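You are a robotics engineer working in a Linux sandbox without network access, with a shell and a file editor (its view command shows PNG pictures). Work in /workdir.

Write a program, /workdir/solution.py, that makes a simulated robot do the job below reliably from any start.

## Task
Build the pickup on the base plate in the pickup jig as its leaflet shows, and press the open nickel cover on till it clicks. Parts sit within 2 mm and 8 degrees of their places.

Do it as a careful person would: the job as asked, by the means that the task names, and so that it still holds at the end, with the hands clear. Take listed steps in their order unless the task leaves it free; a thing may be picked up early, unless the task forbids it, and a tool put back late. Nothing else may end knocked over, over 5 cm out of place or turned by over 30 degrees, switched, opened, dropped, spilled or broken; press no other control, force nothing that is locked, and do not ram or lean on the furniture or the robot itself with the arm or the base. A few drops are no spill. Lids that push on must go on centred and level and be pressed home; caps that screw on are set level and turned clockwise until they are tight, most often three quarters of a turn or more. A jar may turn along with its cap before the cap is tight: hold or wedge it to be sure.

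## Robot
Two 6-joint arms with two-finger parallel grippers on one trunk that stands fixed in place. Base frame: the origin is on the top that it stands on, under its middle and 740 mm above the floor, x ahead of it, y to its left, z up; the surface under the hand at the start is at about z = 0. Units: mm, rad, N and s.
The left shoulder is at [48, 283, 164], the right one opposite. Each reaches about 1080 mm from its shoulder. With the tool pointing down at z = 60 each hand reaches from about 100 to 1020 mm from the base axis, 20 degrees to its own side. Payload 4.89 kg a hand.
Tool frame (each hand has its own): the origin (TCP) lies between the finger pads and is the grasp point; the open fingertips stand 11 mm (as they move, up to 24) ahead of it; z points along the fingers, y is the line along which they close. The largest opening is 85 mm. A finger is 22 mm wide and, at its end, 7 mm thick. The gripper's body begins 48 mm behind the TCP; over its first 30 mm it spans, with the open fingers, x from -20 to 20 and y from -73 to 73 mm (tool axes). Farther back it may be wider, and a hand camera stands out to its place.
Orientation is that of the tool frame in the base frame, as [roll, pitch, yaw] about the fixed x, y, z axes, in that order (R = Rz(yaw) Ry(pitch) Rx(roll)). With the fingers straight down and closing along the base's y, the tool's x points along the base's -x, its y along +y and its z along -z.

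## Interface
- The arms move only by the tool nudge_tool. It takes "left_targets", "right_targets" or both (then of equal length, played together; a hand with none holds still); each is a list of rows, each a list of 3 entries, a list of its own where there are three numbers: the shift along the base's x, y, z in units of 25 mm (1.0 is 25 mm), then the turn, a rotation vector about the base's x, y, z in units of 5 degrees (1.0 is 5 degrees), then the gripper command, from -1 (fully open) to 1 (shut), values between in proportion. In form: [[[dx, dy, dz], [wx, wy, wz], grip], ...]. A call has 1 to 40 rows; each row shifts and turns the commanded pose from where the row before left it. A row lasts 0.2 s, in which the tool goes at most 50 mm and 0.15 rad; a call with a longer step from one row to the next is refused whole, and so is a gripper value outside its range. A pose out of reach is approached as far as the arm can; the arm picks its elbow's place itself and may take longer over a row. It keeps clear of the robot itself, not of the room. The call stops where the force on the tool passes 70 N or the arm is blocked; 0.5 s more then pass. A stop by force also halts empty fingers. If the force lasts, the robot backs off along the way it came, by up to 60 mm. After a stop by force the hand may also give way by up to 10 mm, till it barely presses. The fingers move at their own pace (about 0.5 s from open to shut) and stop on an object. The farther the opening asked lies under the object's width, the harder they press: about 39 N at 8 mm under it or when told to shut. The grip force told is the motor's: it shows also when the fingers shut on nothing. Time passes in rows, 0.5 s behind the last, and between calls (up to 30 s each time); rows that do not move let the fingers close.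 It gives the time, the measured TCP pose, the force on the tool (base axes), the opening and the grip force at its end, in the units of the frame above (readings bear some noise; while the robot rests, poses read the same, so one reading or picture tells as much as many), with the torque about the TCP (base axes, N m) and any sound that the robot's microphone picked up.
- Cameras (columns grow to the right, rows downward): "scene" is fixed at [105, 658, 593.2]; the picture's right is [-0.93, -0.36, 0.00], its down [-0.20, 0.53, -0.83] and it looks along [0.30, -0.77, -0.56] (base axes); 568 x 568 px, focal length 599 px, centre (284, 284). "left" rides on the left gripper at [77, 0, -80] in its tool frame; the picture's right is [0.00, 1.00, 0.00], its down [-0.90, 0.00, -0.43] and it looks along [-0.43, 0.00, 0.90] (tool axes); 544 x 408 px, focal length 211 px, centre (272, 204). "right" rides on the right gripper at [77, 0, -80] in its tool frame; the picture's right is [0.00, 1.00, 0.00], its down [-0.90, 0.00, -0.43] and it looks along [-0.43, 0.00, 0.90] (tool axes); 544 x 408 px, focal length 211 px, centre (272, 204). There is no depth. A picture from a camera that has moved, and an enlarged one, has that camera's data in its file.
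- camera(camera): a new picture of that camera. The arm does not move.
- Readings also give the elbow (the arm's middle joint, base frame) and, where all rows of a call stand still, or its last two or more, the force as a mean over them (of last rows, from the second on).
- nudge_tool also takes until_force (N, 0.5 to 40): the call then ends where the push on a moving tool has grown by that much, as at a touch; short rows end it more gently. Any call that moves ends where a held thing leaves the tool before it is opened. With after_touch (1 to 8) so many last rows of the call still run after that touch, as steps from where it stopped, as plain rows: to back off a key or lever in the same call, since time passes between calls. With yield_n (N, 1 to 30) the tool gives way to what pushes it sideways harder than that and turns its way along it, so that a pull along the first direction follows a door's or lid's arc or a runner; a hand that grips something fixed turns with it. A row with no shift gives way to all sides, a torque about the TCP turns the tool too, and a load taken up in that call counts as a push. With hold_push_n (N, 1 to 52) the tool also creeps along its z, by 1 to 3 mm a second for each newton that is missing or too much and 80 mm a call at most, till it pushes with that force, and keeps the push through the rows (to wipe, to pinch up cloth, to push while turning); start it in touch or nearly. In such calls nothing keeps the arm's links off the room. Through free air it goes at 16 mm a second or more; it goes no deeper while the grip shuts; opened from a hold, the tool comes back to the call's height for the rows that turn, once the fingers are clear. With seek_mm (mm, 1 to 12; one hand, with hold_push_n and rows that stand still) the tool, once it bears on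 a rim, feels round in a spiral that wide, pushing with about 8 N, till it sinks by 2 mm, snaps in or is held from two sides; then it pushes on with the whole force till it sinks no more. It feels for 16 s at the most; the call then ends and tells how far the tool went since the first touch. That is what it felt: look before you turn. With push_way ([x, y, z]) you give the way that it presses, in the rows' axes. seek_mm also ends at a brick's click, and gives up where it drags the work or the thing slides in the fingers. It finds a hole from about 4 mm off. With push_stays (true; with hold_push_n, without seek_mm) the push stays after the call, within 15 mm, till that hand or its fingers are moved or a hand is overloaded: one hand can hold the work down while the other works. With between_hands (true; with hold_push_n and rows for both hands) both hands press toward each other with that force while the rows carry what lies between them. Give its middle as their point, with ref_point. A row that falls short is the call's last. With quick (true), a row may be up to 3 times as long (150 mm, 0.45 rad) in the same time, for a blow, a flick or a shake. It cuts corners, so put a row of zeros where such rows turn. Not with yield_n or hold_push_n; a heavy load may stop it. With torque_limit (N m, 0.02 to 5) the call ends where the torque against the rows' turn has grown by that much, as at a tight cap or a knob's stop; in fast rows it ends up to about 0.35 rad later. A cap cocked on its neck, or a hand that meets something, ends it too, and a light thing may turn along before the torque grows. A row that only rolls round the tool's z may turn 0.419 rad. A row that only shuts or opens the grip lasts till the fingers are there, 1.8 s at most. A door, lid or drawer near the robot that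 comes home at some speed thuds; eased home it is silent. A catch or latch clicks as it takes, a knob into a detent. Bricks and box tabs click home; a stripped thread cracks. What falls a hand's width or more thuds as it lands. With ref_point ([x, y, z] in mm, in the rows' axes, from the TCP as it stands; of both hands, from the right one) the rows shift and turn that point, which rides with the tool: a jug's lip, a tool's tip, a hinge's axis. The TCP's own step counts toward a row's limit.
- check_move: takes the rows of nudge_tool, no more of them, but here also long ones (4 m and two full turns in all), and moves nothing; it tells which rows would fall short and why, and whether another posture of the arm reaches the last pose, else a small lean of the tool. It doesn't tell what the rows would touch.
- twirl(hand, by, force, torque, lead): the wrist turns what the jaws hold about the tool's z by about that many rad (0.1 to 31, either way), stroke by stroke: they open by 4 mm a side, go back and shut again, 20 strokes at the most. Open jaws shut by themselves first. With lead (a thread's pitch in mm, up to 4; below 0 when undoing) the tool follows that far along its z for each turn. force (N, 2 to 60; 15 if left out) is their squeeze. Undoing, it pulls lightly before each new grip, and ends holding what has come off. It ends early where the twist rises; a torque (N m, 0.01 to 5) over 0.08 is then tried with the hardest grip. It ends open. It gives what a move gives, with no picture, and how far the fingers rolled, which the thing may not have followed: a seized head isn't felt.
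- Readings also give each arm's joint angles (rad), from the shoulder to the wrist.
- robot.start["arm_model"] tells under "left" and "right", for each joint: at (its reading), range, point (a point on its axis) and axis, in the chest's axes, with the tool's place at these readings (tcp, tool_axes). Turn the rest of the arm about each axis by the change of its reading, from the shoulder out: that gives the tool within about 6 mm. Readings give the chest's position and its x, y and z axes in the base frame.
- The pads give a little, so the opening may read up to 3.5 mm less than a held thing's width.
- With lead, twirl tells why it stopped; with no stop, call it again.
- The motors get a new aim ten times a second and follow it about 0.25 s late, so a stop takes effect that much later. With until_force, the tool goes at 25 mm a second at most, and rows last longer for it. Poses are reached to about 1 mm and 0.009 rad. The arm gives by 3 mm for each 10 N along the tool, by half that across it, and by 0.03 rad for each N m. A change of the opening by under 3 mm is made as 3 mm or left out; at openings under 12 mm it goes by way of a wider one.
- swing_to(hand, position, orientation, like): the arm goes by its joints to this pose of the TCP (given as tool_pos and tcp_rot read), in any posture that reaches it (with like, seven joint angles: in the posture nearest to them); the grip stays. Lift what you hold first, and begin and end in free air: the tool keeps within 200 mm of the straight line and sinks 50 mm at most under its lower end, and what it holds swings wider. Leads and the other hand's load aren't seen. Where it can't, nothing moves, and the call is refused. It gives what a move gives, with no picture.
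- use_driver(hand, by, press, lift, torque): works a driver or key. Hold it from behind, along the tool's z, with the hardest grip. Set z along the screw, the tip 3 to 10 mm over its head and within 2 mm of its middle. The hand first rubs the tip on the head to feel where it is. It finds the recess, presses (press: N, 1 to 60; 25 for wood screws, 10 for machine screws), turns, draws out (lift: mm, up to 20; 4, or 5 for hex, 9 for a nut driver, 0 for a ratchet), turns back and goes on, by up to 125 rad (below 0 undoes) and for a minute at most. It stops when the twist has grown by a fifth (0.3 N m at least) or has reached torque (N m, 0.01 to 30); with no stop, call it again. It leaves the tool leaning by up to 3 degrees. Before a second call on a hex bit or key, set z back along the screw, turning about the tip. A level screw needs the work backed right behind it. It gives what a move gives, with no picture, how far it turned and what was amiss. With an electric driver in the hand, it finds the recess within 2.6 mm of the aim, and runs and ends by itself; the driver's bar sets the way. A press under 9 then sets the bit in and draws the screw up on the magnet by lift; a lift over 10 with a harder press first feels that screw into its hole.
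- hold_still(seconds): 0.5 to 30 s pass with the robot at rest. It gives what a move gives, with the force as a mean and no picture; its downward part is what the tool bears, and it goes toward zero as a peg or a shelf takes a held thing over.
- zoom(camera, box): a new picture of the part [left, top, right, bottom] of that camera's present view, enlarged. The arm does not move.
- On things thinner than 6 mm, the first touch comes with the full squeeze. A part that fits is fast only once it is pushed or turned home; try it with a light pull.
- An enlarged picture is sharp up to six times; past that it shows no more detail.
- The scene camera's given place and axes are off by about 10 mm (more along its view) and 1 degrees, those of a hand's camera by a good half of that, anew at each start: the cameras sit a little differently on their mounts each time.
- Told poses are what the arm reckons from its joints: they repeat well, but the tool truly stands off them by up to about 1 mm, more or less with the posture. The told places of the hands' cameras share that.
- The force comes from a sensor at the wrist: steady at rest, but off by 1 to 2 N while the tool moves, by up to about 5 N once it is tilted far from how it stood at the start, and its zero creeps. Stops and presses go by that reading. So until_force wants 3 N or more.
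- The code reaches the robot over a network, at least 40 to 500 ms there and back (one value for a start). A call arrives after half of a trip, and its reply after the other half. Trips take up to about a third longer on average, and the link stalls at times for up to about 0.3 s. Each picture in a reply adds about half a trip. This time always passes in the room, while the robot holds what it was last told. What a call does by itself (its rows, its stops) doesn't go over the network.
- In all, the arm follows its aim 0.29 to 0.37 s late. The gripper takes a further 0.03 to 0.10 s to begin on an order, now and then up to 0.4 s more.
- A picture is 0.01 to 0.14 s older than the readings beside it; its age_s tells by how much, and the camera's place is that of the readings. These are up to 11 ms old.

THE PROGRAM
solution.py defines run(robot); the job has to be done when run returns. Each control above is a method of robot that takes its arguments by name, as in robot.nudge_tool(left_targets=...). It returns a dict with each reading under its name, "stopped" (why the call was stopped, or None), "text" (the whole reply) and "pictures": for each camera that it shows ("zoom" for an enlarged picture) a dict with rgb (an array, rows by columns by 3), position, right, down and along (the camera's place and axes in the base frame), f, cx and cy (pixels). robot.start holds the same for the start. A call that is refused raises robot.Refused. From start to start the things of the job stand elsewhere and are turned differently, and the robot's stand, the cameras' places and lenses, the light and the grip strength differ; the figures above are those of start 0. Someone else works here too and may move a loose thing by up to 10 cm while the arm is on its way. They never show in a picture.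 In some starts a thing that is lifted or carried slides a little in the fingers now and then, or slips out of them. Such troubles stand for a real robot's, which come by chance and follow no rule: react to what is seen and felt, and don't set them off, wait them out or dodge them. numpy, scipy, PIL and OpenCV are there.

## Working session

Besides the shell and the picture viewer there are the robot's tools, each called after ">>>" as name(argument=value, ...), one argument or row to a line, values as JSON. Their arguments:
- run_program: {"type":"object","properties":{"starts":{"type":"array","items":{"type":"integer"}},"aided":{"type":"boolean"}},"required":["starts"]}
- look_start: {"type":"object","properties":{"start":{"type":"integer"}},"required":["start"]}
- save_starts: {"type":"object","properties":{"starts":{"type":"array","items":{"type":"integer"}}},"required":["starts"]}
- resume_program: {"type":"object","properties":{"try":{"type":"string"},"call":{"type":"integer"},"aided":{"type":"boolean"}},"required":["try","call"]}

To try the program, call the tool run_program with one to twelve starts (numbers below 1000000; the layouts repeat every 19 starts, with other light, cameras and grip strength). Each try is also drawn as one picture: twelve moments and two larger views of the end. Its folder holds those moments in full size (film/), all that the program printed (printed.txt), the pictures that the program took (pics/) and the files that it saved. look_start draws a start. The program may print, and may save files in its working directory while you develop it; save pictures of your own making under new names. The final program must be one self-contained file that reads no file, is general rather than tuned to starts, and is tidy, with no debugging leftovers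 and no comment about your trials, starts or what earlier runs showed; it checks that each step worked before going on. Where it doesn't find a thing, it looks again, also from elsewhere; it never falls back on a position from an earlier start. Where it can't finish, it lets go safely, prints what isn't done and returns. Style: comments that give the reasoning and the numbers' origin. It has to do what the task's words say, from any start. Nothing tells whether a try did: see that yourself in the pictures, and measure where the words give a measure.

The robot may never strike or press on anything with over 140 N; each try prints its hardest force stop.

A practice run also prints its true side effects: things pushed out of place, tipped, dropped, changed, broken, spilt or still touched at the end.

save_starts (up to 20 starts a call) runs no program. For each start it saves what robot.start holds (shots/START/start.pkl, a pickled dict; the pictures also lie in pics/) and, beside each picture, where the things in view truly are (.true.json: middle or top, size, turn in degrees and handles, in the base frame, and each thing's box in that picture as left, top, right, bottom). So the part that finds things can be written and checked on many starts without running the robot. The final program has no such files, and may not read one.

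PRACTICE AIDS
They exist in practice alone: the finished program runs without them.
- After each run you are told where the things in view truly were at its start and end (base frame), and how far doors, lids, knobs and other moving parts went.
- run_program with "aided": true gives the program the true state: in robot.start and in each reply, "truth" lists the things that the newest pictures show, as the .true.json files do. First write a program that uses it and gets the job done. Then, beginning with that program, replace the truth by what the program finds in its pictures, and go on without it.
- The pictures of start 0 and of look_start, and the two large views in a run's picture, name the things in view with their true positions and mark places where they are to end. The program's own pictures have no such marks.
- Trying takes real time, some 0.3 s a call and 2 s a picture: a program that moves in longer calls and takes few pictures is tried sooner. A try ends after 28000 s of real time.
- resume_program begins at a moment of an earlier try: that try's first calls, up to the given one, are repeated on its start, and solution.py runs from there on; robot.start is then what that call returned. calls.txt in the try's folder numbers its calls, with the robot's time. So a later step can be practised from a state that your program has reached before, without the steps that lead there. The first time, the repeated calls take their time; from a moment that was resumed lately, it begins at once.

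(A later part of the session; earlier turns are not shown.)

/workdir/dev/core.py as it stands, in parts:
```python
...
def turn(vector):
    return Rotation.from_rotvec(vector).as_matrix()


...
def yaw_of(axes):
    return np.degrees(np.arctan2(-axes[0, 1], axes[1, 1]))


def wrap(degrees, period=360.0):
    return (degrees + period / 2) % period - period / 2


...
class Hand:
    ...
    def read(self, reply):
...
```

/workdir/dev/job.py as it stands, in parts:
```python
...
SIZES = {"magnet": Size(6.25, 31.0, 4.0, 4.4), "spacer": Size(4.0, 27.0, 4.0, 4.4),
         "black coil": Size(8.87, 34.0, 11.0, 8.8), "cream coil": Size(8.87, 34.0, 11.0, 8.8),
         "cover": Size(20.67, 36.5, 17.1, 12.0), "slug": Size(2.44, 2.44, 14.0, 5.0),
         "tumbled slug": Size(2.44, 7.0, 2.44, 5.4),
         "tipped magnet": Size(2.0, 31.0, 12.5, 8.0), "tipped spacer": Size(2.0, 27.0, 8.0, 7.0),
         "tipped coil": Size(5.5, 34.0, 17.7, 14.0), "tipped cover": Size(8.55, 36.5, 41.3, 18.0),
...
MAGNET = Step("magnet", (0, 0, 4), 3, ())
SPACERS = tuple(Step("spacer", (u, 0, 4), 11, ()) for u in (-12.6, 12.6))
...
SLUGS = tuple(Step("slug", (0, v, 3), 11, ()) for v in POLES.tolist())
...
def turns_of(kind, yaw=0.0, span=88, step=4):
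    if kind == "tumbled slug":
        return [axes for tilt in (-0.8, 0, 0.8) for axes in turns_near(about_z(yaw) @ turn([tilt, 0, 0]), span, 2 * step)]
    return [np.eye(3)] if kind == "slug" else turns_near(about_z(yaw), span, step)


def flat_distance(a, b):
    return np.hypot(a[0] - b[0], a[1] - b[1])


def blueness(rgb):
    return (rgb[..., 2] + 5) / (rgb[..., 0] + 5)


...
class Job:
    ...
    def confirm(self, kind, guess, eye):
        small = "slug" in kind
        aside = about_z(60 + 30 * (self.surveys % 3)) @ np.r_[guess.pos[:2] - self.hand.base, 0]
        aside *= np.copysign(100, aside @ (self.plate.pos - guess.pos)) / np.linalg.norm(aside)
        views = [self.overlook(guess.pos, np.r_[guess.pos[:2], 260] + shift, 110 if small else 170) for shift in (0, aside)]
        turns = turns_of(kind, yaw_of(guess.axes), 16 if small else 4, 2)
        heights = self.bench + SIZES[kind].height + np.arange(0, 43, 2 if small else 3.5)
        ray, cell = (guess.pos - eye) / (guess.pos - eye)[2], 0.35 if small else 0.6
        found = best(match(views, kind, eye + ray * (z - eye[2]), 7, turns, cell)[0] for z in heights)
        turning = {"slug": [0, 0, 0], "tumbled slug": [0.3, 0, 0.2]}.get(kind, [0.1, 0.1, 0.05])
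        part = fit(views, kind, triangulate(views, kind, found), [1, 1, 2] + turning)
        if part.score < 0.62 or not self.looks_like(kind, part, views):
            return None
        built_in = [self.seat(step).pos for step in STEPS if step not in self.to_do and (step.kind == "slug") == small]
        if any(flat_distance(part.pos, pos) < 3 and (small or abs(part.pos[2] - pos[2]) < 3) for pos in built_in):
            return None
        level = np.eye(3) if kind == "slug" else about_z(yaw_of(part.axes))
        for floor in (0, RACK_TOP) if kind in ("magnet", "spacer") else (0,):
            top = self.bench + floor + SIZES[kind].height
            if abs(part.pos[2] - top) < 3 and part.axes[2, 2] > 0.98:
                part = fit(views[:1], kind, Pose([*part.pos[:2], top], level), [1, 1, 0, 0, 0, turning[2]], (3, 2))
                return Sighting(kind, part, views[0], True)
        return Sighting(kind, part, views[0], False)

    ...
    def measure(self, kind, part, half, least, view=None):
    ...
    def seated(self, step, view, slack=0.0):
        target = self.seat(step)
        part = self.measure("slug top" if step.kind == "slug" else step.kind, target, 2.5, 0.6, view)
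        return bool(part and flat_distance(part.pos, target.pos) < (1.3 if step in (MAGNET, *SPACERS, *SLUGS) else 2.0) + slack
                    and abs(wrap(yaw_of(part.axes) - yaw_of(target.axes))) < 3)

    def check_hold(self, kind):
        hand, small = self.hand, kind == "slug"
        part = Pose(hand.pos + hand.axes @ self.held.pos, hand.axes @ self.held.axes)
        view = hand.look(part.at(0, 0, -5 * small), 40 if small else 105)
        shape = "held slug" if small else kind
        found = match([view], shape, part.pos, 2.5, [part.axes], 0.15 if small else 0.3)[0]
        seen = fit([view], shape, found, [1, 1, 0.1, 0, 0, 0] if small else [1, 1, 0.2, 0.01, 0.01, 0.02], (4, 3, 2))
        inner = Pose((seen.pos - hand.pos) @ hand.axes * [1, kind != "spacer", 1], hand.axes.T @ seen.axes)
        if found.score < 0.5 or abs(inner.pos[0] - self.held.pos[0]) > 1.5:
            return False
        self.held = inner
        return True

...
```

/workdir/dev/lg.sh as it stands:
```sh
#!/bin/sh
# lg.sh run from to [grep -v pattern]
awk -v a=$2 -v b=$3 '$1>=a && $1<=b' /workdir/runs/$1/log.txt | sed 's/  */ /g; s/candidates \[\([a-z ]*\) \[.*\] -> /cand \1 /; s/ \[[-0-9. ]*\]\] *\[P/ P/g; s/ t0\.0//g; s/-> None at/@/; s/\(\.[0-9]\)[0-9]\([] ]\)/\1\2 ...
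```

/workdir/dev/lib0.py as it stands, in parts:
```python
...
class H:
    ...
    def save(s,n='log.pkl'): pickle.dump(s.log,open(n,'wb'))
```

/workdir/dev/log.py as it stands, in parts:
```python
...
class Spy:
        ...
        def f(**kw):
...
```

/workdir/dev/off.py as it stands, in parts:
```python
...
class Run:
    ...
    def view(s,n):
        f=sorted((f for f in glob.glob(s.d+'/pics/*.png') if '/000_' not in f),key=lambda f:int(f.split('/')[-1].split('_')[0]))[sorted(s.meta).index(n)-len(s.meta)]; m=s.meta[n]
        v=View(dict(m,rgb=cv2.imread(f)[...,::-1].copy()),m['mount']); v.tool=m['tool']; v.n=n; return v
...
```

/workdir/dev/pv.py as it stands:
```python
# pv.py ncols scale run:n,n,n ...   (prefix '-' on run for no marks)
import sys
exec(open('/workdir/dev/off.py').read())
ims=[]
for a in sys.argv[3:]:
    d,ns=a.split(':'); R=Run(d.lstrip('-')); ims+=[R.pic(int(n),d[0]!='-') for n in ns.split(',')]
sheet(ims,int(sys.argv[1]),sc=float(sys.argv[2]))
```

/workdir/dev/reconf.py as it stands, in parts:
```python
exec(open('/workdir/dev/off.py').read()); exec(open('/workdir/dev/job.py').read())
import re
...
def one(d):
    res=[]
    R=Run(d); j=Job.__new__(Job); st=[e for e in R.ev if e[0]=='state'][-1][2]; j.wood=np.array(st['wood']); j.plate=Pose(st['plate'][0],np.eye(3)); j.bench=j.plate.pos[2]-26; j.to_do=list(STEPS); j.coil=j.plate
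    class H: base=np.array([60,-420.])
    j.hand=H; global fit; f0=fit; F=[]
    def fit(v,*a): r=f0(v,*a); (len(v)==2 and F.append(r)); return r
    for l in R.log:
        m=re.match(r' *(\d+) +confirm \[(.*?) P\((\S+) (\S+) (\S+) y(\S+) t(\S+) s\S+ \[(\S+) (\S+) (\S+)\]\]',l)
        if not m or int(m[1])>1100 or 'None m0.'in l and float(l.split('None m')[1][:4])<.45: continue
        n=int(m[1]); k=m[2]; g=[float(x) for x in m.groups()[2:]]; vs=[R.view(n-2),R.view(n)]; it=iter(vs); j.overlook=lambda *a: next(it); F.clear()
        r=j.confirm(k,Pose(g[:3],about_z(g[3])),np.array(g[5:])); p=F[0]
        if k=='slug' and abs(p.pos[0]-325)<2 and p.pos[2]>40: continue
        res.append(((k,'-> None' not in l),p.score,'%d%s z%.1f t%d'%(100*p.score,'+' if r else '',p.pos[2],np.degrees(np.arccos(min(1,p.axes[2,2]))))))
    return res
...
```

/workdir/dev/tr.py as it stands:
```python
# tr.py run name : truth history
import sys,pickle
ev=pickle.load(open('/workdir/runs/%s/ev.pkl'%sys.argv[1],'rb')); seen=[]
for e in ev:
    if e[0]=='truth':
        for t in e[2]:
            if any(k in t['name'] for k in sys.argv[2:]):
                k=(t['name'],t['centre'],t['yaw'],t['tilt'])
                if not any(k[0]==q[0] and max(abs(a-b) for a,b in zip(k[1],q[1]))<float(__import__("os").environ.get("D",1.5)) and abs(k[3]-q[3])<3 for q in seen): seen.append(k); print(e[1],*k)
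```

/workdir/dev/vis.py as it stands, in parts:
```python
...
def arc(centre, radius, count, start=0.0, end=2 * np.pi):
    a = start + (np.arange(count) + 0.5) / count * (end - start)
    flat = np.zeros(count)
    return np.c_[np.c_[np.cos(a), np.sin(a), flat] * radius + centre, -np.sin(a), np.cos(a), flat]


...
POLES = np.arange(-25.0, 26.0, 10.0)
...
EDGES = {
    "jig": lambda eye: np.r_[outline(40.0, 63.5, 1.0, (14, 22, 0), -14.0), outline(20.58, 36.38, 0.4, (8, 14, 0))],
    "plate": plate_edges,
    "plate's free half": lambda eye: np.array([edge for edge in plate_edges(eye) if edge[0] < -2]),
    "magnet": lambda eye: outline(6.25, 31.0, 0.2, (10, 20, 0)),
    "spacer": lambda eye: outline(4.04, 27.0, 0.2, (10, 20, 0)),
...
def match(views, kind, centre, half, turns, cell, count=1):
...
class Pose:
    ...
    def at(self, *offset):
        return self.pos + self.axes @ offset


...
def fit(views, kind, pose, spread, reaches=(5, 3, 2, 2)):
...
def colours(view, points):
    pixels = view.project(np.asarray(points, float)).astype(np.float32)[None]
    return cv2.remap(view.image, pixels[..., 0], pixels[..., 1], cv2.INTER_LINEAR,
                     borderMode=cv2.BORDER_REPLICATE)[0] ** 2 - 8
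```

View /workdir/pics/a.png

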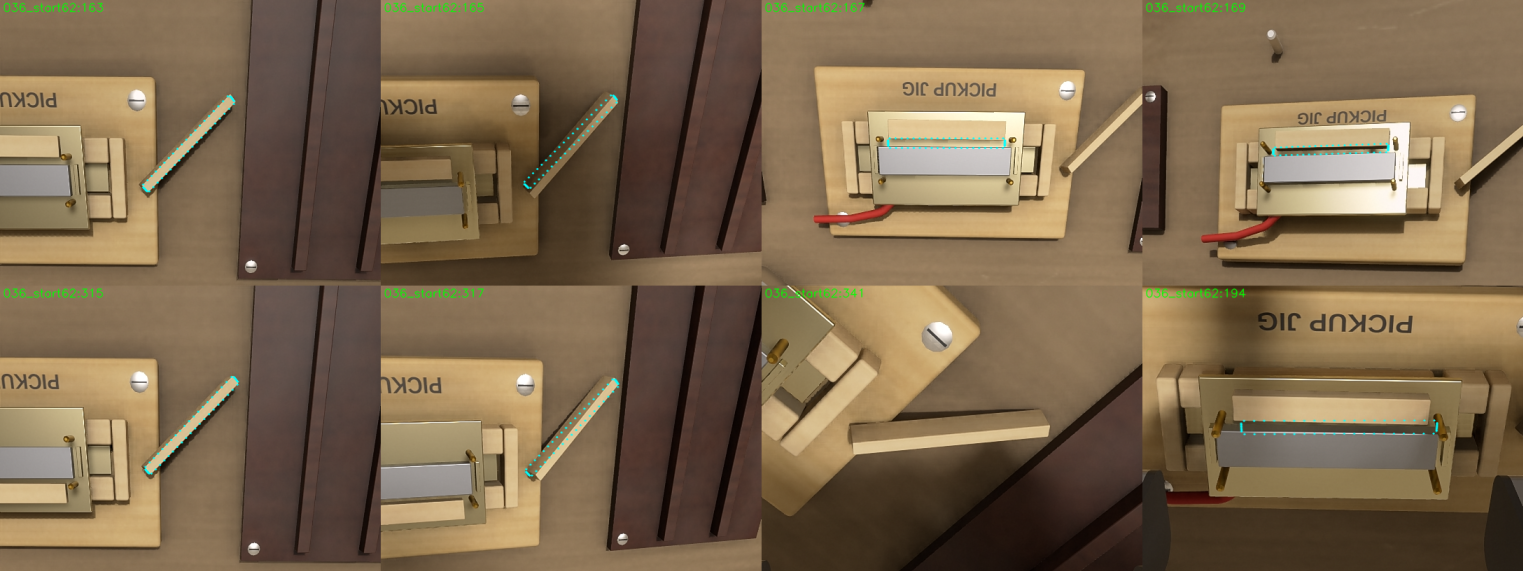

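```bash
cd /workdir; python - <<'E'
def sub(f,a,b):
    s=open(f).read(); assert s.count(a)==1,(f,a,s.count(a)); open(f,'w').write(s.replace(a,b))
j='dev/job.py'
sub(j,'''        turns = turns_of(kind, yaw_of(guess.axes), 16 if small else 4, 2)
''','''        turns = turns_of(kind, yaw_of(guess.axes), 16 if small else 4, 2)
        if not small:
            turns = [axes @ turn(lean) for axes in turns for lean in LEANS]
''')
sub(j,'''AIMS = ''','''LEANS = ((0, 0, 0), (0.12, 0, 0), (-0.12, 0, 0), (0.24, 0, 0), (-0.24, 0, 0), (0, 0.25, 0), (0, -0.25, 0))
AIMS = ''')
sub(j,'''        if any(flat_distance(part.pos, pos) < 3 and (small or abs(part.pos[2] - pos[2]) < 3) for pos in built_in):''',
'''        if any(np.linalg.norm((part.pos - pos) / ([3, 3, 10] if small else [7.5, 7.5, 3.5])) < 1 for pos in built_in):''')
sub('dev/reconf.py',"if not m or int(m[1])>1100 or","if not m or 'slug' in m[2] or int(m[1])>1100 or")
E
time python dev/reconf.py 036_start62 028_start1 036_start77 036_start66 036_start57 036_start61 036_start55 031_start51
```

```text
multiprocessing.pool.RemoteTraceback: 
"""
Traceback (most recent call last):
  File "/workdir/dev/reconf.py", line 14, in one
    r=j.confirm(k,Pose(g[:3],about_z(g[3])),np.array(g[5:])); p=F[0]
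  File "<string>", line 236, in confirm
AttributeError: 'Job' object has no attribute 'surveys'. Did you mean: 'survey'?
"""

The above exception was the direct cause of the following exception:

Traceback (most recent call last):
  File "/workdir/dev/reconf.py", line 20, in <module>
    for r in P.map(one,sys.argv[1:]):
             ~~~~~^^^^^^^^^^^^^^^^^^
AttributeError: 'Job' object has no attribute 'surveys'

real	0m0.752s
user	0m1.028s
sys	0m0.127s
```

```bash
cd /workdir; sed -i 's/j.coil=j.plate/j.coil=j.plate; j.surveys=0/' dev/reconf.py; time python dev/reconf.py 036_start62 028_start1 036_start77 036_start66 036_start57 036_start61 036_start55 031_start51
```

```text
('black coil', False) 8 95 z11.1 t0 | 92 z10.7 t0 | 89 z11.9 t0 | 87 z11.7 t0 | 85 z12.6 t1 | 77 z12.6 t0 | 71 z11.8 t2 | 63 z11.0 t2
('black coil', True) 11 99+ z11.1 t0 | 98+ z11.0 t0 | 98+ z10.4 t0 | 97+ z11.4 t0 | 97+ z11.6 t0 | 96+ z11.3 t4 | 95+ z11.3 t0 | 91+ z12.0 t1 | 89+ z11.2 t0 | 86+ z10.8 t0 | 84+ z11.7 t0
('cover', False) 33 97+ z38.1 t22 | 96+ z37.9 t22 | 95+ z37.6 t22 | 92+ z37.6 t22 | 90+ z37.4 t22 | 81+ z36.7 t21 | 80+ z35.9 t21 | 72+ z37.0 t18 | 72+ z37.4 t17
('cover', True) 9 100+ z17.7 t0 | 100+ z16.8 t0 | 100+ z16.7 t0 | 99+ z17.8 t0 | 99+ z17.7 t0 | 99+ z17.4 t0 | 97+ z32.7 t0 | 94+ z17.3 t0 | 91+ z16.3 t0
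('cream coil', True) 11 100+ z11.6 t0 | 100+ z11.6 t0 | 100+ z11.2 t0 | 100+ z11.2 t0 | 100+ z11.1 t0 | 99+ z10.7 t0 | 98+ z10.8 t1 | 89+ z12.2 t2 | 87+ z12.1 t1 | 84+ z11.1 t1 | 81+ z11.2 t1
('magnet', True) 11 98+ z18.6 t3 | 94+ z18.5 t6 | 89+ z18.2 t2 | 86+ z18.5 t0 | 83+ z3.7 t3 | 83+ z3.4 t3 | 83+ z18.4 t4 | 77+ z19.3 t1 | 77+ z16.8 t7 | 76+ z30.6 t0 | 75+ z2.1 t15
('overturned coil', False) 1 100 z11.3 t0
('overturned cover', False) 27 49 z45.4 t15 | 48 z16.5 t2 | 46 z46.1 t15 | 44 z16.1 t2 | 43 z46.6 t14 | 43 z30.4 t2 | 41 z47.4 t13 | 39 z48.8 t14 | 39 z43.8 t15
('overturned cover', True) 1 99+ z17.9 t0
('spacer', False) 12 97+ z30.1 t6 | 95+ z29.6 t4 | 95+ z30.4 t2 | 89+ z30.0 t5 | 82+ z31.0 t3 | 78+ z29.1 t12 | 76+ z29.1 t13 | 65+ z32.7 t16 | 63+ z32.7 t16
('spacer', True) 16 100+ z4.1 t4 | 100+ z18.5 t2 | 100+ z18.5 t0 | 100+ z18.3 t4 | 100+ z18.2 t1 | 100+ z18.1 t3 | 100+ z18.1 t1 | 100+ z18.0 t1 | 100+ z17.6 t2 | 98+ z17.9 t1 | 96+ z18.4 t1 | 94+ z3.8 t11 | 93+ z18.2 t0 | 92+ z17.8 t0 | 91+ z18.1 t0 | 67+ z14.9 t8
('tipped coil', False) 14 55 z27.0 t14 | 53 z48.9 t13 | 52 z41.1 t8 | 51 z34.8 t7 | 45 z19.7 t11 | 45 z36.9 t2 | 43 z32.9 t1 | 38 z21.1 t16 | 37 z17.0 t12
('tipped coil', True) 4 90+ z17.9 t0 | 83+ z17.6 t0 | 78+ z17.9 t0 | 71+ z18.0 t8
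('tipped cover', False) 36 71 z39.3 t13 | 66 z38.0 t13 | 60 z41.9 t11 | 58 z41.2 t12 | 56 z40.4 t13 | 55 z44.1 t5 | 55 z72.3 t0 | 54 z55.4 t13 | 54 z42.3 t13
('tipped cover', True) 5 94+ z41.6 t1 | 85+ z40.9 t0 | 66 z42.3 t14 | 59 z42.3 t12 | 53 z40.3 t13
('tipped spacer', False) 5 100+ z13.9 t15 | 69 z23.0 t11 | 66 z8.9 t10 | 42 z23.0 t14 | 40 z7.4 t14
('tipped spacer', True) 11 100+ z8.6 t1 | 100+ z14.9 t15 | 100+ z14.8 t15 | 100+ z14.6 t15 | 100+ z14.6 t13 | 100+ z14.2 t13 | 100+ z14.2 t13 | 100+ z14.1 t16 | 100+ z13.8 t15 | 99+ z15.5 t14 | 72+ z30.2 t15
real	7m17.474s
user	10m2.398s
sys	0m0.492s
```

```bash
cd /workdir; python - <<'E'
def sub(f,a,b):
    s=open(f).read(); assert s.count(a)==1,(f,a,s.count(a)); open(f,'w').write(s.replace(a,b))
j='dev/job.py'
sub(j,'''        if not small:
            turns = [axes @ turn(lean) for axes in turns for lean in LEANS]
''','''        if not small:
            leans = SLANTS + (ROLLS if SIZES[kind].half_width > 8 else ())
            turns = [axes @ turn(lean) for axes in turns for lean in leans]
''')
sub(j,'''LEANS = ((0, 0, 0), (0.12, 0, 0), (-0.12, 0, 0), (0.24, 0, 0), (-0.24, 0, 0), (0, 0.25, 0), (0, -0.25, 0))
''','''SLANTS = ((0, 0, 0), (0.12, 0, 0), (-0.12, 0, 0), (0.24, 0, 0), (-0.24, 0, 0))
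ROLLS = ((0, 0.25, 0), (0, -0.25, 0))
''')
sub('dev/reconf.py',"if not m or 'slug' in m[2] or","if not m or not ('spacer' in m[2] or 'magnet' in m[2]) or")
sub('dev/reconf.py',"'%d%s z%.1f t%d'%(100*p.score,'+' if r else '',","'%s:%d %d%s z%.1f t%d'%(d[-2:],n,100*p.score,'+F'[:1+r.flat] if r else '',")
E
time python dev/reconf.py 036_start62 036_start77 036_start66 036_start57 036_start61 036_start55 036_start56 036_start59 036_start67 036_start68 036_start71; dev/lg.sh 036_start77 72 125 "free_spot\|cand\|match plate"
```

```text
('magnet', True) 15 57:63 100+F z17.2 t0 | 66:63 98+F z18.6 t3 | 77:63 94+F z18.1 t6 | 68:63 94+F z17.9 t1 | 71:63 91+F z18.7 t2 | 59:63 91+F z18.1 t0 | 67:63 90+F z18.3 t0 | 56:63 90+F z18.7 t0 | 55:62 86+F z18.5 t0 | 77:128 83+F z3.8 t6 | 66:95 83+F z3.4 t3 | 61:63 83+F z18.4 t4 | 57:95 83+F z3.7 t3 | 62:63 77+F z19.3 t1 | 77:99 76+ z30.6 t0
('spacer', False) 12 62:508 95+ z30.4 t2 | 62:391 94+ z29.5 t2 | 62:430 94+ z30.2 t4 | 62:161 82+ z30.6 t3 | 62:625 82+ z31.0 t3 | 62:547 82+ z28.7 t3 | 62:586 81+ z29.8 t3 | 62:469 74+ z30.9 t2 | 62:297 58 z18.0 t3
('spacer', True) 24 77:193 100+F z18.5 t2 | 77:161 100+F z17.6 t2 | 71:95 100+F z18.8 t1 | 68:96 100+F z18.0 t0 | 66:160 100+F z18.0 t1 | 66:128 100+F z18.2 t1 | 62:723 100+F z4.1 t4 | 62:217 100+F z3.9 t3 | 62:136 100+F z18.8 t1 | 61:94 100+F z18.0 t2 | 61:125 100+F z18.5 t2 | 57:160 100+F z18.5 t0 | 56:129 100+F z18.2 t0 | 59:94 99+F z18.6 t1 | 67:129 96+F z18.6 t2 | 62:103 96+F z18.4 t1 | 68:128 95+F z18.0 t0 | 56:95 94+F z17.9 t0 | 71:126 93+F z18.7 t0 | 57:126 93+F z18.2 t0 | 55:128 92+F z17.8 t0 | 55:94 91+F z18.1 t0
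('tipped spacer', False) 5 62:165 100+ z13.9 t15 | 62:289 69 z23.0 t11 | 62:305 66 z8.9 t10 | 62:293 38 z8.1 t14 | 62:309 32 z5.3 t11
('tipped spacer', True) 11 62:696 100+F z8.6 t1 | 62:629 100+ z14.8 t15 | 62:590 100+ z14.6 t13 | 62:551 100+ z14.6 t15 | 62:512 100+ z14.1 t16 | 62:473 100+ z14.2 t13 | 62:434 100+ z14.9 t15 | 62:395 100+ z13.8 t15 | 62:356 100+ z14.2 t13 | 62:317 99+ z15.5 t14 | 62:169 72+ z30.8 t9
 72 lower [[330.0 649.0 37.8]] -> 0.3 at [330.1 649.6 38.2] F [-0.3 -0.2 0.9] w 20.5 q 0.1 STOP
 73 open_to [8.0] @ [330.2 649.5 38.4] F [-0.6 0.0 0.7] w 12.5 q 14.2 
 74 take -> G(90,0,0)
 74 > put [magnet(0, 0)] t=110
 78 match magnet d[0.9 0.0 0.0] s0.8 fit P(336.9 560.9 75.0 y0.3 t0.3 s0.64)
 80 match magnet d[-0.3 0.0 0.0] s0.9 fit P(335.3 561.1 49.0 y-0.6 t0.4 s0.73)
 86 line_up [magnet(0, 0)] @ [336.0 501.2 55.1] F [0.3 0.1 0.9] w 12.5 q 16.5 
 87 lower [[335.6 501.4 47.8] 6 0.7] -> 3.0 at [336.3 501.3 50.9] F [-0.2 0.3 0.5] w 12.5 q 17.1 STOP
 87 press [magnet 50.3] -> True
 88 open_to [20.5] @ [336.3 501.3 50.9] F [0.0 0.4 0.8] w 20.9 q 0.1 
 93 match magnet d[1.2 -0.9 0.0] s0.9 fit P(337.4 499.7 30.2 y0.5 s0.98)
 93 seated [magnet(0, 0) V93] -> False
 93 > attempt [magnet(0, 0)] t=133
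 99 confirm [magnet P(335.9 500.0 18.2 y-0.0 s0.88) [338.0 501.9 366.6]] -> [magnet P(338.0 500.2 30.5 y0.4 t0.1 s0.76) V97 False] m0.9 P(338.0 500.2 30.5 y0.4 t0.1 s0.76)
 100 > grasp [G(-90,0,0) P(338.0 500.2 30.5 y0.4 t0.1 s0.76)] t=140
 103 open_to [21.5] @ [337.9 500.3 95.3] F [-0.2 0.4 0.7] w 20.9 q 0.1 
 104 match magnet d[-1.2 0.0 0.0] s0.9 fit P(336.7 500.0 30.5 y0.2 t0.1 s0.78)
 105 lower [[336.7 500.0 63.5]] -> 0.5 at [336.0 501.1 64.1] F [-0.7 0.3 0.8] w 20.9 q 0.1 
 106 match magnet d[-0.3 0.6 0.0] s0.8 fit P(336.5 500.3 30.5 y0.1 t0.1 s0.78)
 108 lower [[336.5 500.3 48.1]] -> 2.1 at [336.2 499.9 50.3] F [-0.8 0.0 1.4] w 20.9 q 0.1 STOP
 109 open_to [8.0] @ [336.3 499.8 50.4] F [-1.8 -1.3 7.0] w 12.5 q 14.2 
 110 take -> G(-90,0,0)
 110 > park [0] t=155
 111 > set_down [[206.3 740.5 0.2] R(y87.6)] t=155
 115 lower [[206.3 740.5 44.2]] -> 0.1 at [205.5 740.4 44.4] F [0.3 0.3 0.4] w 12.5 q 16.9 
 116 lower [[206.3 740.5 22.2] 3.0 0.8] -> 2.5 at [206.0 740.6 24.8] F [-0.3 -0.2 1.4] w 12.5 q 17.0 STOP
 117 open_to [20.5] @ [206.0 740.6 24.7] F [-0.2 -0.2 0.8] w 20.9 q 0.1 
 122 match magnet d[2.1 0.6 0.0] s0.27
 122 seated [magnet(0, 0) V122] -> False
 122 > attempt [magnet(0, 0)] t=181
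real	1m14.579s
user	2m9.688s
sys	0m0.222s
```

```bash
cd /workdir; for r in 036_start57 036_start66; do dev/lg.sh $r 66 78 "free_spot\|cand\|match plate"; D=0.9 python dev/tr.py $r magnet | head -5; done; grep -B1 "check_hold \[slug\] -> False" runs/036_start66/log.txt | grep match | cut -c1-120;  python dev/pv.py 4 0.7 036_start66:318,411,443,600; python dev/sm.py 036_start61; grep -c "> survey" runs/036*/log.txt | tr '\n' ' '
```

```text
 67 open_to [21.5] @ [305.1 156.9 94.6] F [0.4 -0.4 0.0] w 22.8 q 0.1 
 68 match magnet d[0.9 0.9 0.0] s0.9 fit P(306.4 158.6 17.8 y-2.4 s0.82)
 69 lower [[306.4 158.6 50.8]] -> -0.7 at [306.2 158.2 50.1] F [0.5 -0.4 0.6] w 22.8 q 0.0 
 70 match magnet d[-0.3 0.0 0.0] s0.9 fit P(306.3 158.7 17.8 y-2.5 s0.75)
 72 lower [[306.3 158.7 37.4]] -> 0.8 at [306.4 158.1 38.3] F [0.6 -0.1 0.6] w 19.6 q 0.0 STOP
 73 open_to [8.0] @ [306.4 158.1 38.4] F [0.9 0.0 0.7] w 12.4 q 14.7 
 74 take -> G(90,0,0)
 74 > put [magnet(0, 0)] t=106
 78 match magnet d[-0.9 2.1 0.0] s0.8 fit P(333.2 -59.6 74.3 y-179.7 t0.4 s0.73)
 78 check_hold [magnet] -> False
 78 put -> False
 78 > park [0] t=113
1 bar magnet [306.0, 158.0, 16.0] -92.0 0
74 bar magnet [306.0, 158.0, 24.0] -92.0 0
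75 bar magnet [306.0, 158.0, 73.0] -92.0 0
77 bar magnet [334.0, -60.0, 72.0] 90.0 0
81 bar magnet [444.0, 60.0, 73.0] 152.0 0
 67 open_to [21.5] @ [270.8 199.4 94.8] F [0.7 0.2 0.6] w 19.9 q 0.0 
 68 match magnet d[0.0 -0.6 0.0] s0.9 fit P(270.6 198.6 17.7 y0.1 s1.00)
 69 lower [[270.6 198.6 50.7]] -> -0.2 at [270.8 199.5 50.5] F [-0.8 0.1 0.4] w 19.9 q 0.1 
 70 match magnet d[0.3 0.0 0.0] s0.9 fit P(270.9 198.7 17.7 y0.1 s0.97)
 72 lower [[270.9 198.7 37.3]] -> -0.6 at [270.7 198.5 36.7] F [-0.7 0.6 0.2] w 19.9 q 0.0 
 73 open_to [8.0] @ [270.7 198.5 36.7] F [-0.5 0.6 0.1] w 12.5 q 10.6 
 74 take -> G(-90,0,0)
 74 > put [magnet(0, 0)] t=103
 78 match magnet d[-0.9 -2.7 0.0] s0.9 fit P(284.4 107.5 76.7 y-179.9 t0.2 s0.73)
 78 check_hold [magnet] -> False
 78 put -> False
 78 > park [0] t=110
1 bar magnet [270.0, 200.0, 16.0] -90.0 0
73 bar magnet [271.0, 200.0, 16.0] -90.0 0
74 bar magnet [270.0, 200.0, 24.0] -90.0 0
75 bar magnet [270.0, 200.0, 74.0] -90.0 0
77 bar magnet [285.0, 109.0, 75.0] 90.0 0
 318    match held slug d[0.30 -0.15 0.00] s0.46 fit P(307.68 23.95 76.18 y0.2 t0.0 s0.47)
 411    match held slug d[0.00 -0.15 0.00] s0.46 fit P(306.85 43.92 75.55 y0.0 t0.3 s0.50)
 443    match held slug d[0.00 0.30 0.00] s0.42 fit P(306.81 44.86 76.01 y0.2 t0.6 s0.50)
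 600    match held slug d[0.00 -0.30 0.00] s0.48 fit P(306.38 74.28 75.29 y0.6 t0.2 s0.18)
036_start61:  || slug(-25): 259 X grasp 'part slipped out of fingers'); 265 seatedF; || : 698 END t=1090  ;
runs/036_start55/log.txt:2 runs/036_start56/log.txt:2 runs/036_start57/log.txt:2 runs/036_start59/log.txt:2 runs/036_start61/log.txt:3 runs/036_start62/log.txt:14 runs/036_start65/log.txt:5 runs/036_start66/log.txt:2 runs/036_start67/log.txt:2 runs/036_start68/log.txt:2 runs/036_start71/log.txt:2 runs/036_start77/log.txt:2 
```

View /workdir/pics/a.png

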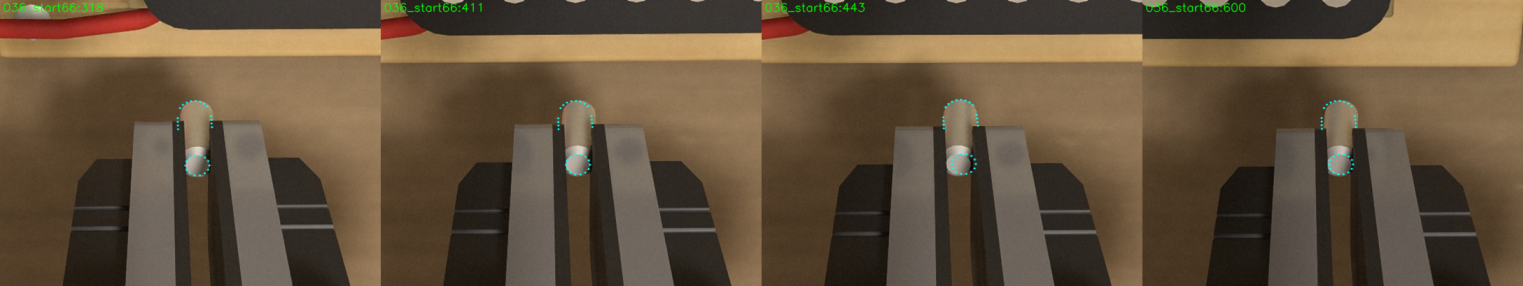

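```bash
cd /workdir; for d in runs/03[016]_*; do echo -n "${d#runs/}: "; grep "match held slug" $d/log.txt | sed 's/.*\] s0\.\([0-9]*\) fit.*s\([01]\)\.\([0-9]*\)).*/\1\/\2\3/' | sort -n | head -5 | tr '\n' ' '; echo " pressF $(grep -c 'press \[slug.*False' $d/log.txt)"; done; for k in "match slug top" "match magnet" "match spacer" "match black coil" "match cream coil" "match cover" "match slug d" "match plate"; do echo -n "$k: "; grep -h "$k" runs/036*/log.txt | sed 's/.*\] s\([01]\.[0-9]*\).*/\1/' | sort -n | head -24 | tr '\n' ' '; echo; done
```

```text
030_start46: 62/043 62/065 64/047 64/063 65/062  pressF 0
030_start58: 70/070 71/072 74/047 75/062 75/093  pressF 0
031_start40: 70/065 77/060 78/058 80/057 80/060  pressF 0
031_start41: 41/060 51/057 52/062 55/052 57/055  pressF 0
031_start43: 73/063 76/070 76/074 77/069 79/070  pressF 0
031_start44: 60/057 60/085 62/060 62/071 66/057  pressF 0
031_start45: 49/063 53/049 57/050 57/074 59/058  pressF 0
031_start48: 53/040 62/060 63/043 64/058 65/073  pressF 0
031_start49: 46/059 53/050 58/053 62/040 63/047  pressF 0
031_start50: 20/017 78/073 78/079 80/064 82/073  pressF 0
031_start51: 51/053 54/057 60/058 61/057 70/087  pressF 0
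031_start52: 12/007 59/061 62/064 67/062 69/049  pressF 0
031_start53: 61/053 63/048 66/070 69/070 71/060  pressF 0
031_start54: 13/008 57/053 68/047 70/053 70/055  pressF 0
036_start55: 62/053 63/058 67/062 67/063 77/060  pressF 0
036_start56: 56/067 56/076 65/067 65/084 68/070  pressF 0
036_start57: 51/056 52/057 54/056 57/047 58/046  pressF 0
036_start59: 67/053 67/054 79/053 79/057 79/086  pressF 0
036_start61: 54/076 56/061 58/065 60/076 66/058  pressF 0
036_start62: 68/055 69/063 73/059 76/067 78/053  pressF 0
036_start65: 67/058 72/060 73/063 74/065 76/040  pressF 0
036_start66: 42/050 46/047 46/050 48/018 51/059  pressF 0
036_start67: 62/054 64/058 68/042 68/043 80/057  pressF 0
036_start68: 67/057 69/064 73/088 74/053 74/068  pressF 0
036_start71: 56/058 59/063 71/056 77/067 79/056  pressF 0
036_start77: 55/059 60/063 62/063 63/064 78/069  pressF 0
match slug top: 0.33 0.38 0.44 0.44 0.47 0.48 0.48 0.49 0.54 0.55 0.56 0.56 0.56 0.57 0.59 0.64 0.65 0.65 0.65 0.67 0.67 0.68 0.68 0.68 
match magnet: 0.22 0.25 0.27 0.65 0.65 0.70 0.74 0.75 0.77 0.78 0.78 0.81 0.81 0.82 0.83 0.85 0.86 0.86 0.86 0.87 0.87 0.87 0.87 0.87 
match spacer: 0.35 0.36 0.36 0.36 0.36 0.36 0.36 0.37 0.37 0.37 0.37 0.38 0.38 0.41 0.59 0.70 0.73 0.78 0.82 0.82 0.83 0.84 0.85 0.87 
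match black coil: 0.16 0.18 0.20 0.21 0.79 0.83 0.83 0.84 0.85 0.85 0.85 0.85 0.86 0.86 0.86 0.86 0.86 0.86 0.87 0.87 0.87 0.87 0.87 0.88 
match cream coil: 0.23 0.24 0.68 0.70 0.70 0.71 0.71 0.71 0.71 0.72 0.72 0.72 0.72 0.73 0.73 0.73 0.73 0.73 0.73 0.73 0.73 0.73 0.73 0.74 
match cover: 0.82 0.87 0.87 0.88 0.88 0.89 0.89 0.89 0.90 0.90 0.90 0.90 0.90 0.90 0.90 0.90 0.91 0.91 0.91 0.91 0.91 0.92 0.92 0.93 
match slug d: 0.80 0.80 0.80 0.81 0.84 0.86 0.87 0.87 0.87 0.88 0.88 0.88 0.88 0.89 0.89 0.89 0.89 0.90 0.90 0.90 0.90 0.91 0.91 0.91 
match plate: 0.65 0.66 0.66 0.67 0.67 0.68 0.69 0.72 0.72 0.73 0.73 0.74 0.75 0.75 0.75 0.76 0.76 0.76 0.76 0.76 0.77 0.77 0.78 0.78 
```

```bash
cd /workdir; sed -i 's/        if found.score < 0.5 or abs(inner.pos\[0\]/        if found.score < (0.35 if small else 0.5) or abs(inner.pos[0]/' dev/job.py; cat > /tmp/t2.py <<'E'
exec(open('/workdir/dev/off.py').read()); exec(open('/workdir/dev/job.py').read())
from multiprocessing import Pool
def one(d):
    R=Run(d); out=[]
    st={e[1]:e[2] for e in R.ev if e[0]=='state'}; TR={e[1]:e[2] for e in R.ev if e[0]=='truth'}
    ns=sorted({int(l.split()[0]) for l in R.log if 'seated [slug' in l})
    for n in ns[::2]:
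        s=st.get(n) or st.get(n-1)
        if not s or not s['coil'] or n not in TR: continue
        coil=Pose(s['coil'][0],np.array(s['coil'][1])); v=R.view(n)
        for k,p in enumerate(POLES):
            t=Pose(coil.at(0,p,3),coil.axes)
            there=any(q['name']=='pole slug' and flat_distance(q['centre'],t.pos)<2.5 and q['centre'][2]<40 for q in TR[n])
            m=match([v],'slug top',t.pos,2.5,[t.axes],0.15)[0]; f=fit([v],'slug top',m,[1,1,0,0,0,0],(4,3,2))
            top=np.median(colours(v,arc(f.pos,0.8,8)[:,:3]),0); ring=np.median(colours(v,[coil.at(u,p+w,0) for u in(-5.5,5.5) for w in(-2,0,2)]),0)
            mh=fit([v],'hole',Pose(coil.at(0,p,0),coil.axes),[.3,.3,0,0,0,0],(3,2)).score
            out.append((there,m.score,f.score,top.sum()/ring.sum(),blueness(top)/blueness(ring),flat_distance(f.pos,t.pos),mh,int(d.split('start')[1]),n,k))
    return out
EDGES['hole']=lambda eye: arc([0,0,0],2.68,20)
with Pool(2) as P: A=np.array(sum(P.map(one,[d.split('/')[-1] for d in sorted(glob.glob('/workdir/runs/03[016]_*'))]),[]))
np.save('/tmp/A.npy',A)
for t in (0,1):
    B=A[A[:,0]==t]; print(t,len(B))
    for i,nm in enumerate('match fit bright blue dist hole'.split()): print('  ',nm,np.percentile(B[:,i+1],[0,1,5,50,95,99,100]))
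E
python /tmp/t2.py
```

```text
0 313
   match [0.02 0.02 0.03 0.48 0.58 0.61 0.63]
   fit [0.   0.   0.   0.34 0.46 0.51 0.63]
   bright [0.08 0.09 0.26 0.51 0.99 1.02 1.36]
   blue [0.38 0.38 0.43 0.55 0.99 1.01 1.07]
   dist [0.02 0.04 0.23 0.71 2.44 3.15 3.61]
   hole [0. 0. 0. 1. 1. 1. 1.]
1 413
   match [0.58 0.63 0.66 0.77 0.88 0.9  0.94]
   fit [0.61 0.67 0.72 0.86 0.95 0.96 0.99]
   bright [1.   1.03 1.05 1.09 1.24 1.42 1.54]
   blue [1.2  1.21 1.23 1.26 1.29 1.31 1.33]
   dist [0.02 0.05 0.14 0.42 0.91 0.99 1.1 ]
   hole [0.36 0.43 0.49 0.65 0.79 0.85 0.9 ]
```

```bash
cd /workdir; python - <<'E'
import glob,re,collections
S=collections.defaultdict(list)
for f in glob.glob('runs/03[016]_*/log.txt'):
    L=open(f).read().split('\n')
    for a,b in zip(L,L[1:]):
        m=re.search(r'seated \[([a-z ]+)\(.*-> (\w+)',b); k=re.search(r'match .*\] s([01]\.\d+)(.*s([01]\.\d+)\))?',a)
        if m and k and m[1]!='slug' and not (m[1]=='cover' and '031' in f): S[m[1],m[2]].append((float(k[1]),k[3],f[5:16].replace('_start',':'),b.split()[0]))
for k,v in sorted(S.items()): print(k,len(v),sorted(v,reverse=k[1]=='False',key=lambda x:x[0])[:3])
E
python - <<'E'
def sub(f,a,b):
    s=open(f).read(); assert s.count(a)==1,(f,a,s.count(a)); open(f,'w').write(s.replace(a,b))
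j='/workdir/dev/job.py'
sub(j,'''        part = self.measure("slug top" if step.kind == "slug" else step.kind, target, 2.5, 0.6, view)
        return bool(part and flat_distance(part.pos, target.pos) < (1.3 if step in (MAGNET, *SPACERS, *SLUGS) else 2.0) + slack
                    and abs(wrap(yaw_of(part.axes) - yaw_of(target.axes))) < 3)
''','''        if step in SLUGS:
            part = self.measure("slug top", target, 2.5, 0.5, view)
            if not part or flat_distance(part.pos, target.pos) > 1.8:
                return False
            top = np.median(colours(view, arc(part.pos, 0.8, 8)[:, :3]), axis=0)
            bobbin = np.median(colours(view, [target.at(u, v, -3) for u in (-5.5, 5.5) for v in (-2, 0, 2)]), axis=0)
            return blueness(top) > 1.13 * blueness(bobbin)
        part = self.measure(step.kind, target, 2.5, 0.6, view)
        return bool(part and flat_distance(part.pos, target.pos) < (1.3 if step in (MAGNET, *SPACERS) else 2.0) + slack
                    and abs(wrap(yaw_of(part.axes) - yaw_of(target.axes))) < 3)
''')
E
```

```text
('black coil', 'False') 4 [(0.21, None, '036:77', '253'), (0.2, None, '036:66', '211'), (0.18, None, '030:58', '184')]
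('black coil', 'True') 26 [(0.92, '0.89', '031:52', '193'), (0.92, '0.92', '031:49', '206'), (0.93, '0.83', '031:48', '230')]
('cover', 'True') 14 [(0.9, '0.95', '030:58', '565'), (0.93, '0.87', '036:77', '621'), (0.93, '0.89', '036:68', '487')]
('cream coil', 'False') 3 [(0.24, None, '036:57', '249'), (0.23, None, '036:57', '274'), (0.21, None, '031:53', '260')]
('cream coil', 'True') 26 [(0.97, '0.87', '036:65', '229'), (0.97, '0.99', '036:62', '824'), (0.98, '0.91', '031:52', '226')]
('magnet', 'False') 5 [(0.92, '0.98', '036:77', '93'), (0.27, None, '036:77', '122'), (0.26, None, '031:43', '89')]
('magnet', 'True') 53 [(0.84, '0.69', '031:54', '91'), (0.87, '0.56', '031:48', '128'), (0.87, '0.74', '036:68', '92')]
('spacer', 'False') 15 [(0.41, None, '036:62', '268'), (0.38, None, '036:62', '279'), (0.38, None, '036:62', '346')]
('spacer', 'True') 133 [(0.69, '0.65', '030:58', '153'), (0.78, '0.78', '036:77', '222'), (0.82, '0.79', '036:56', '159')]
```

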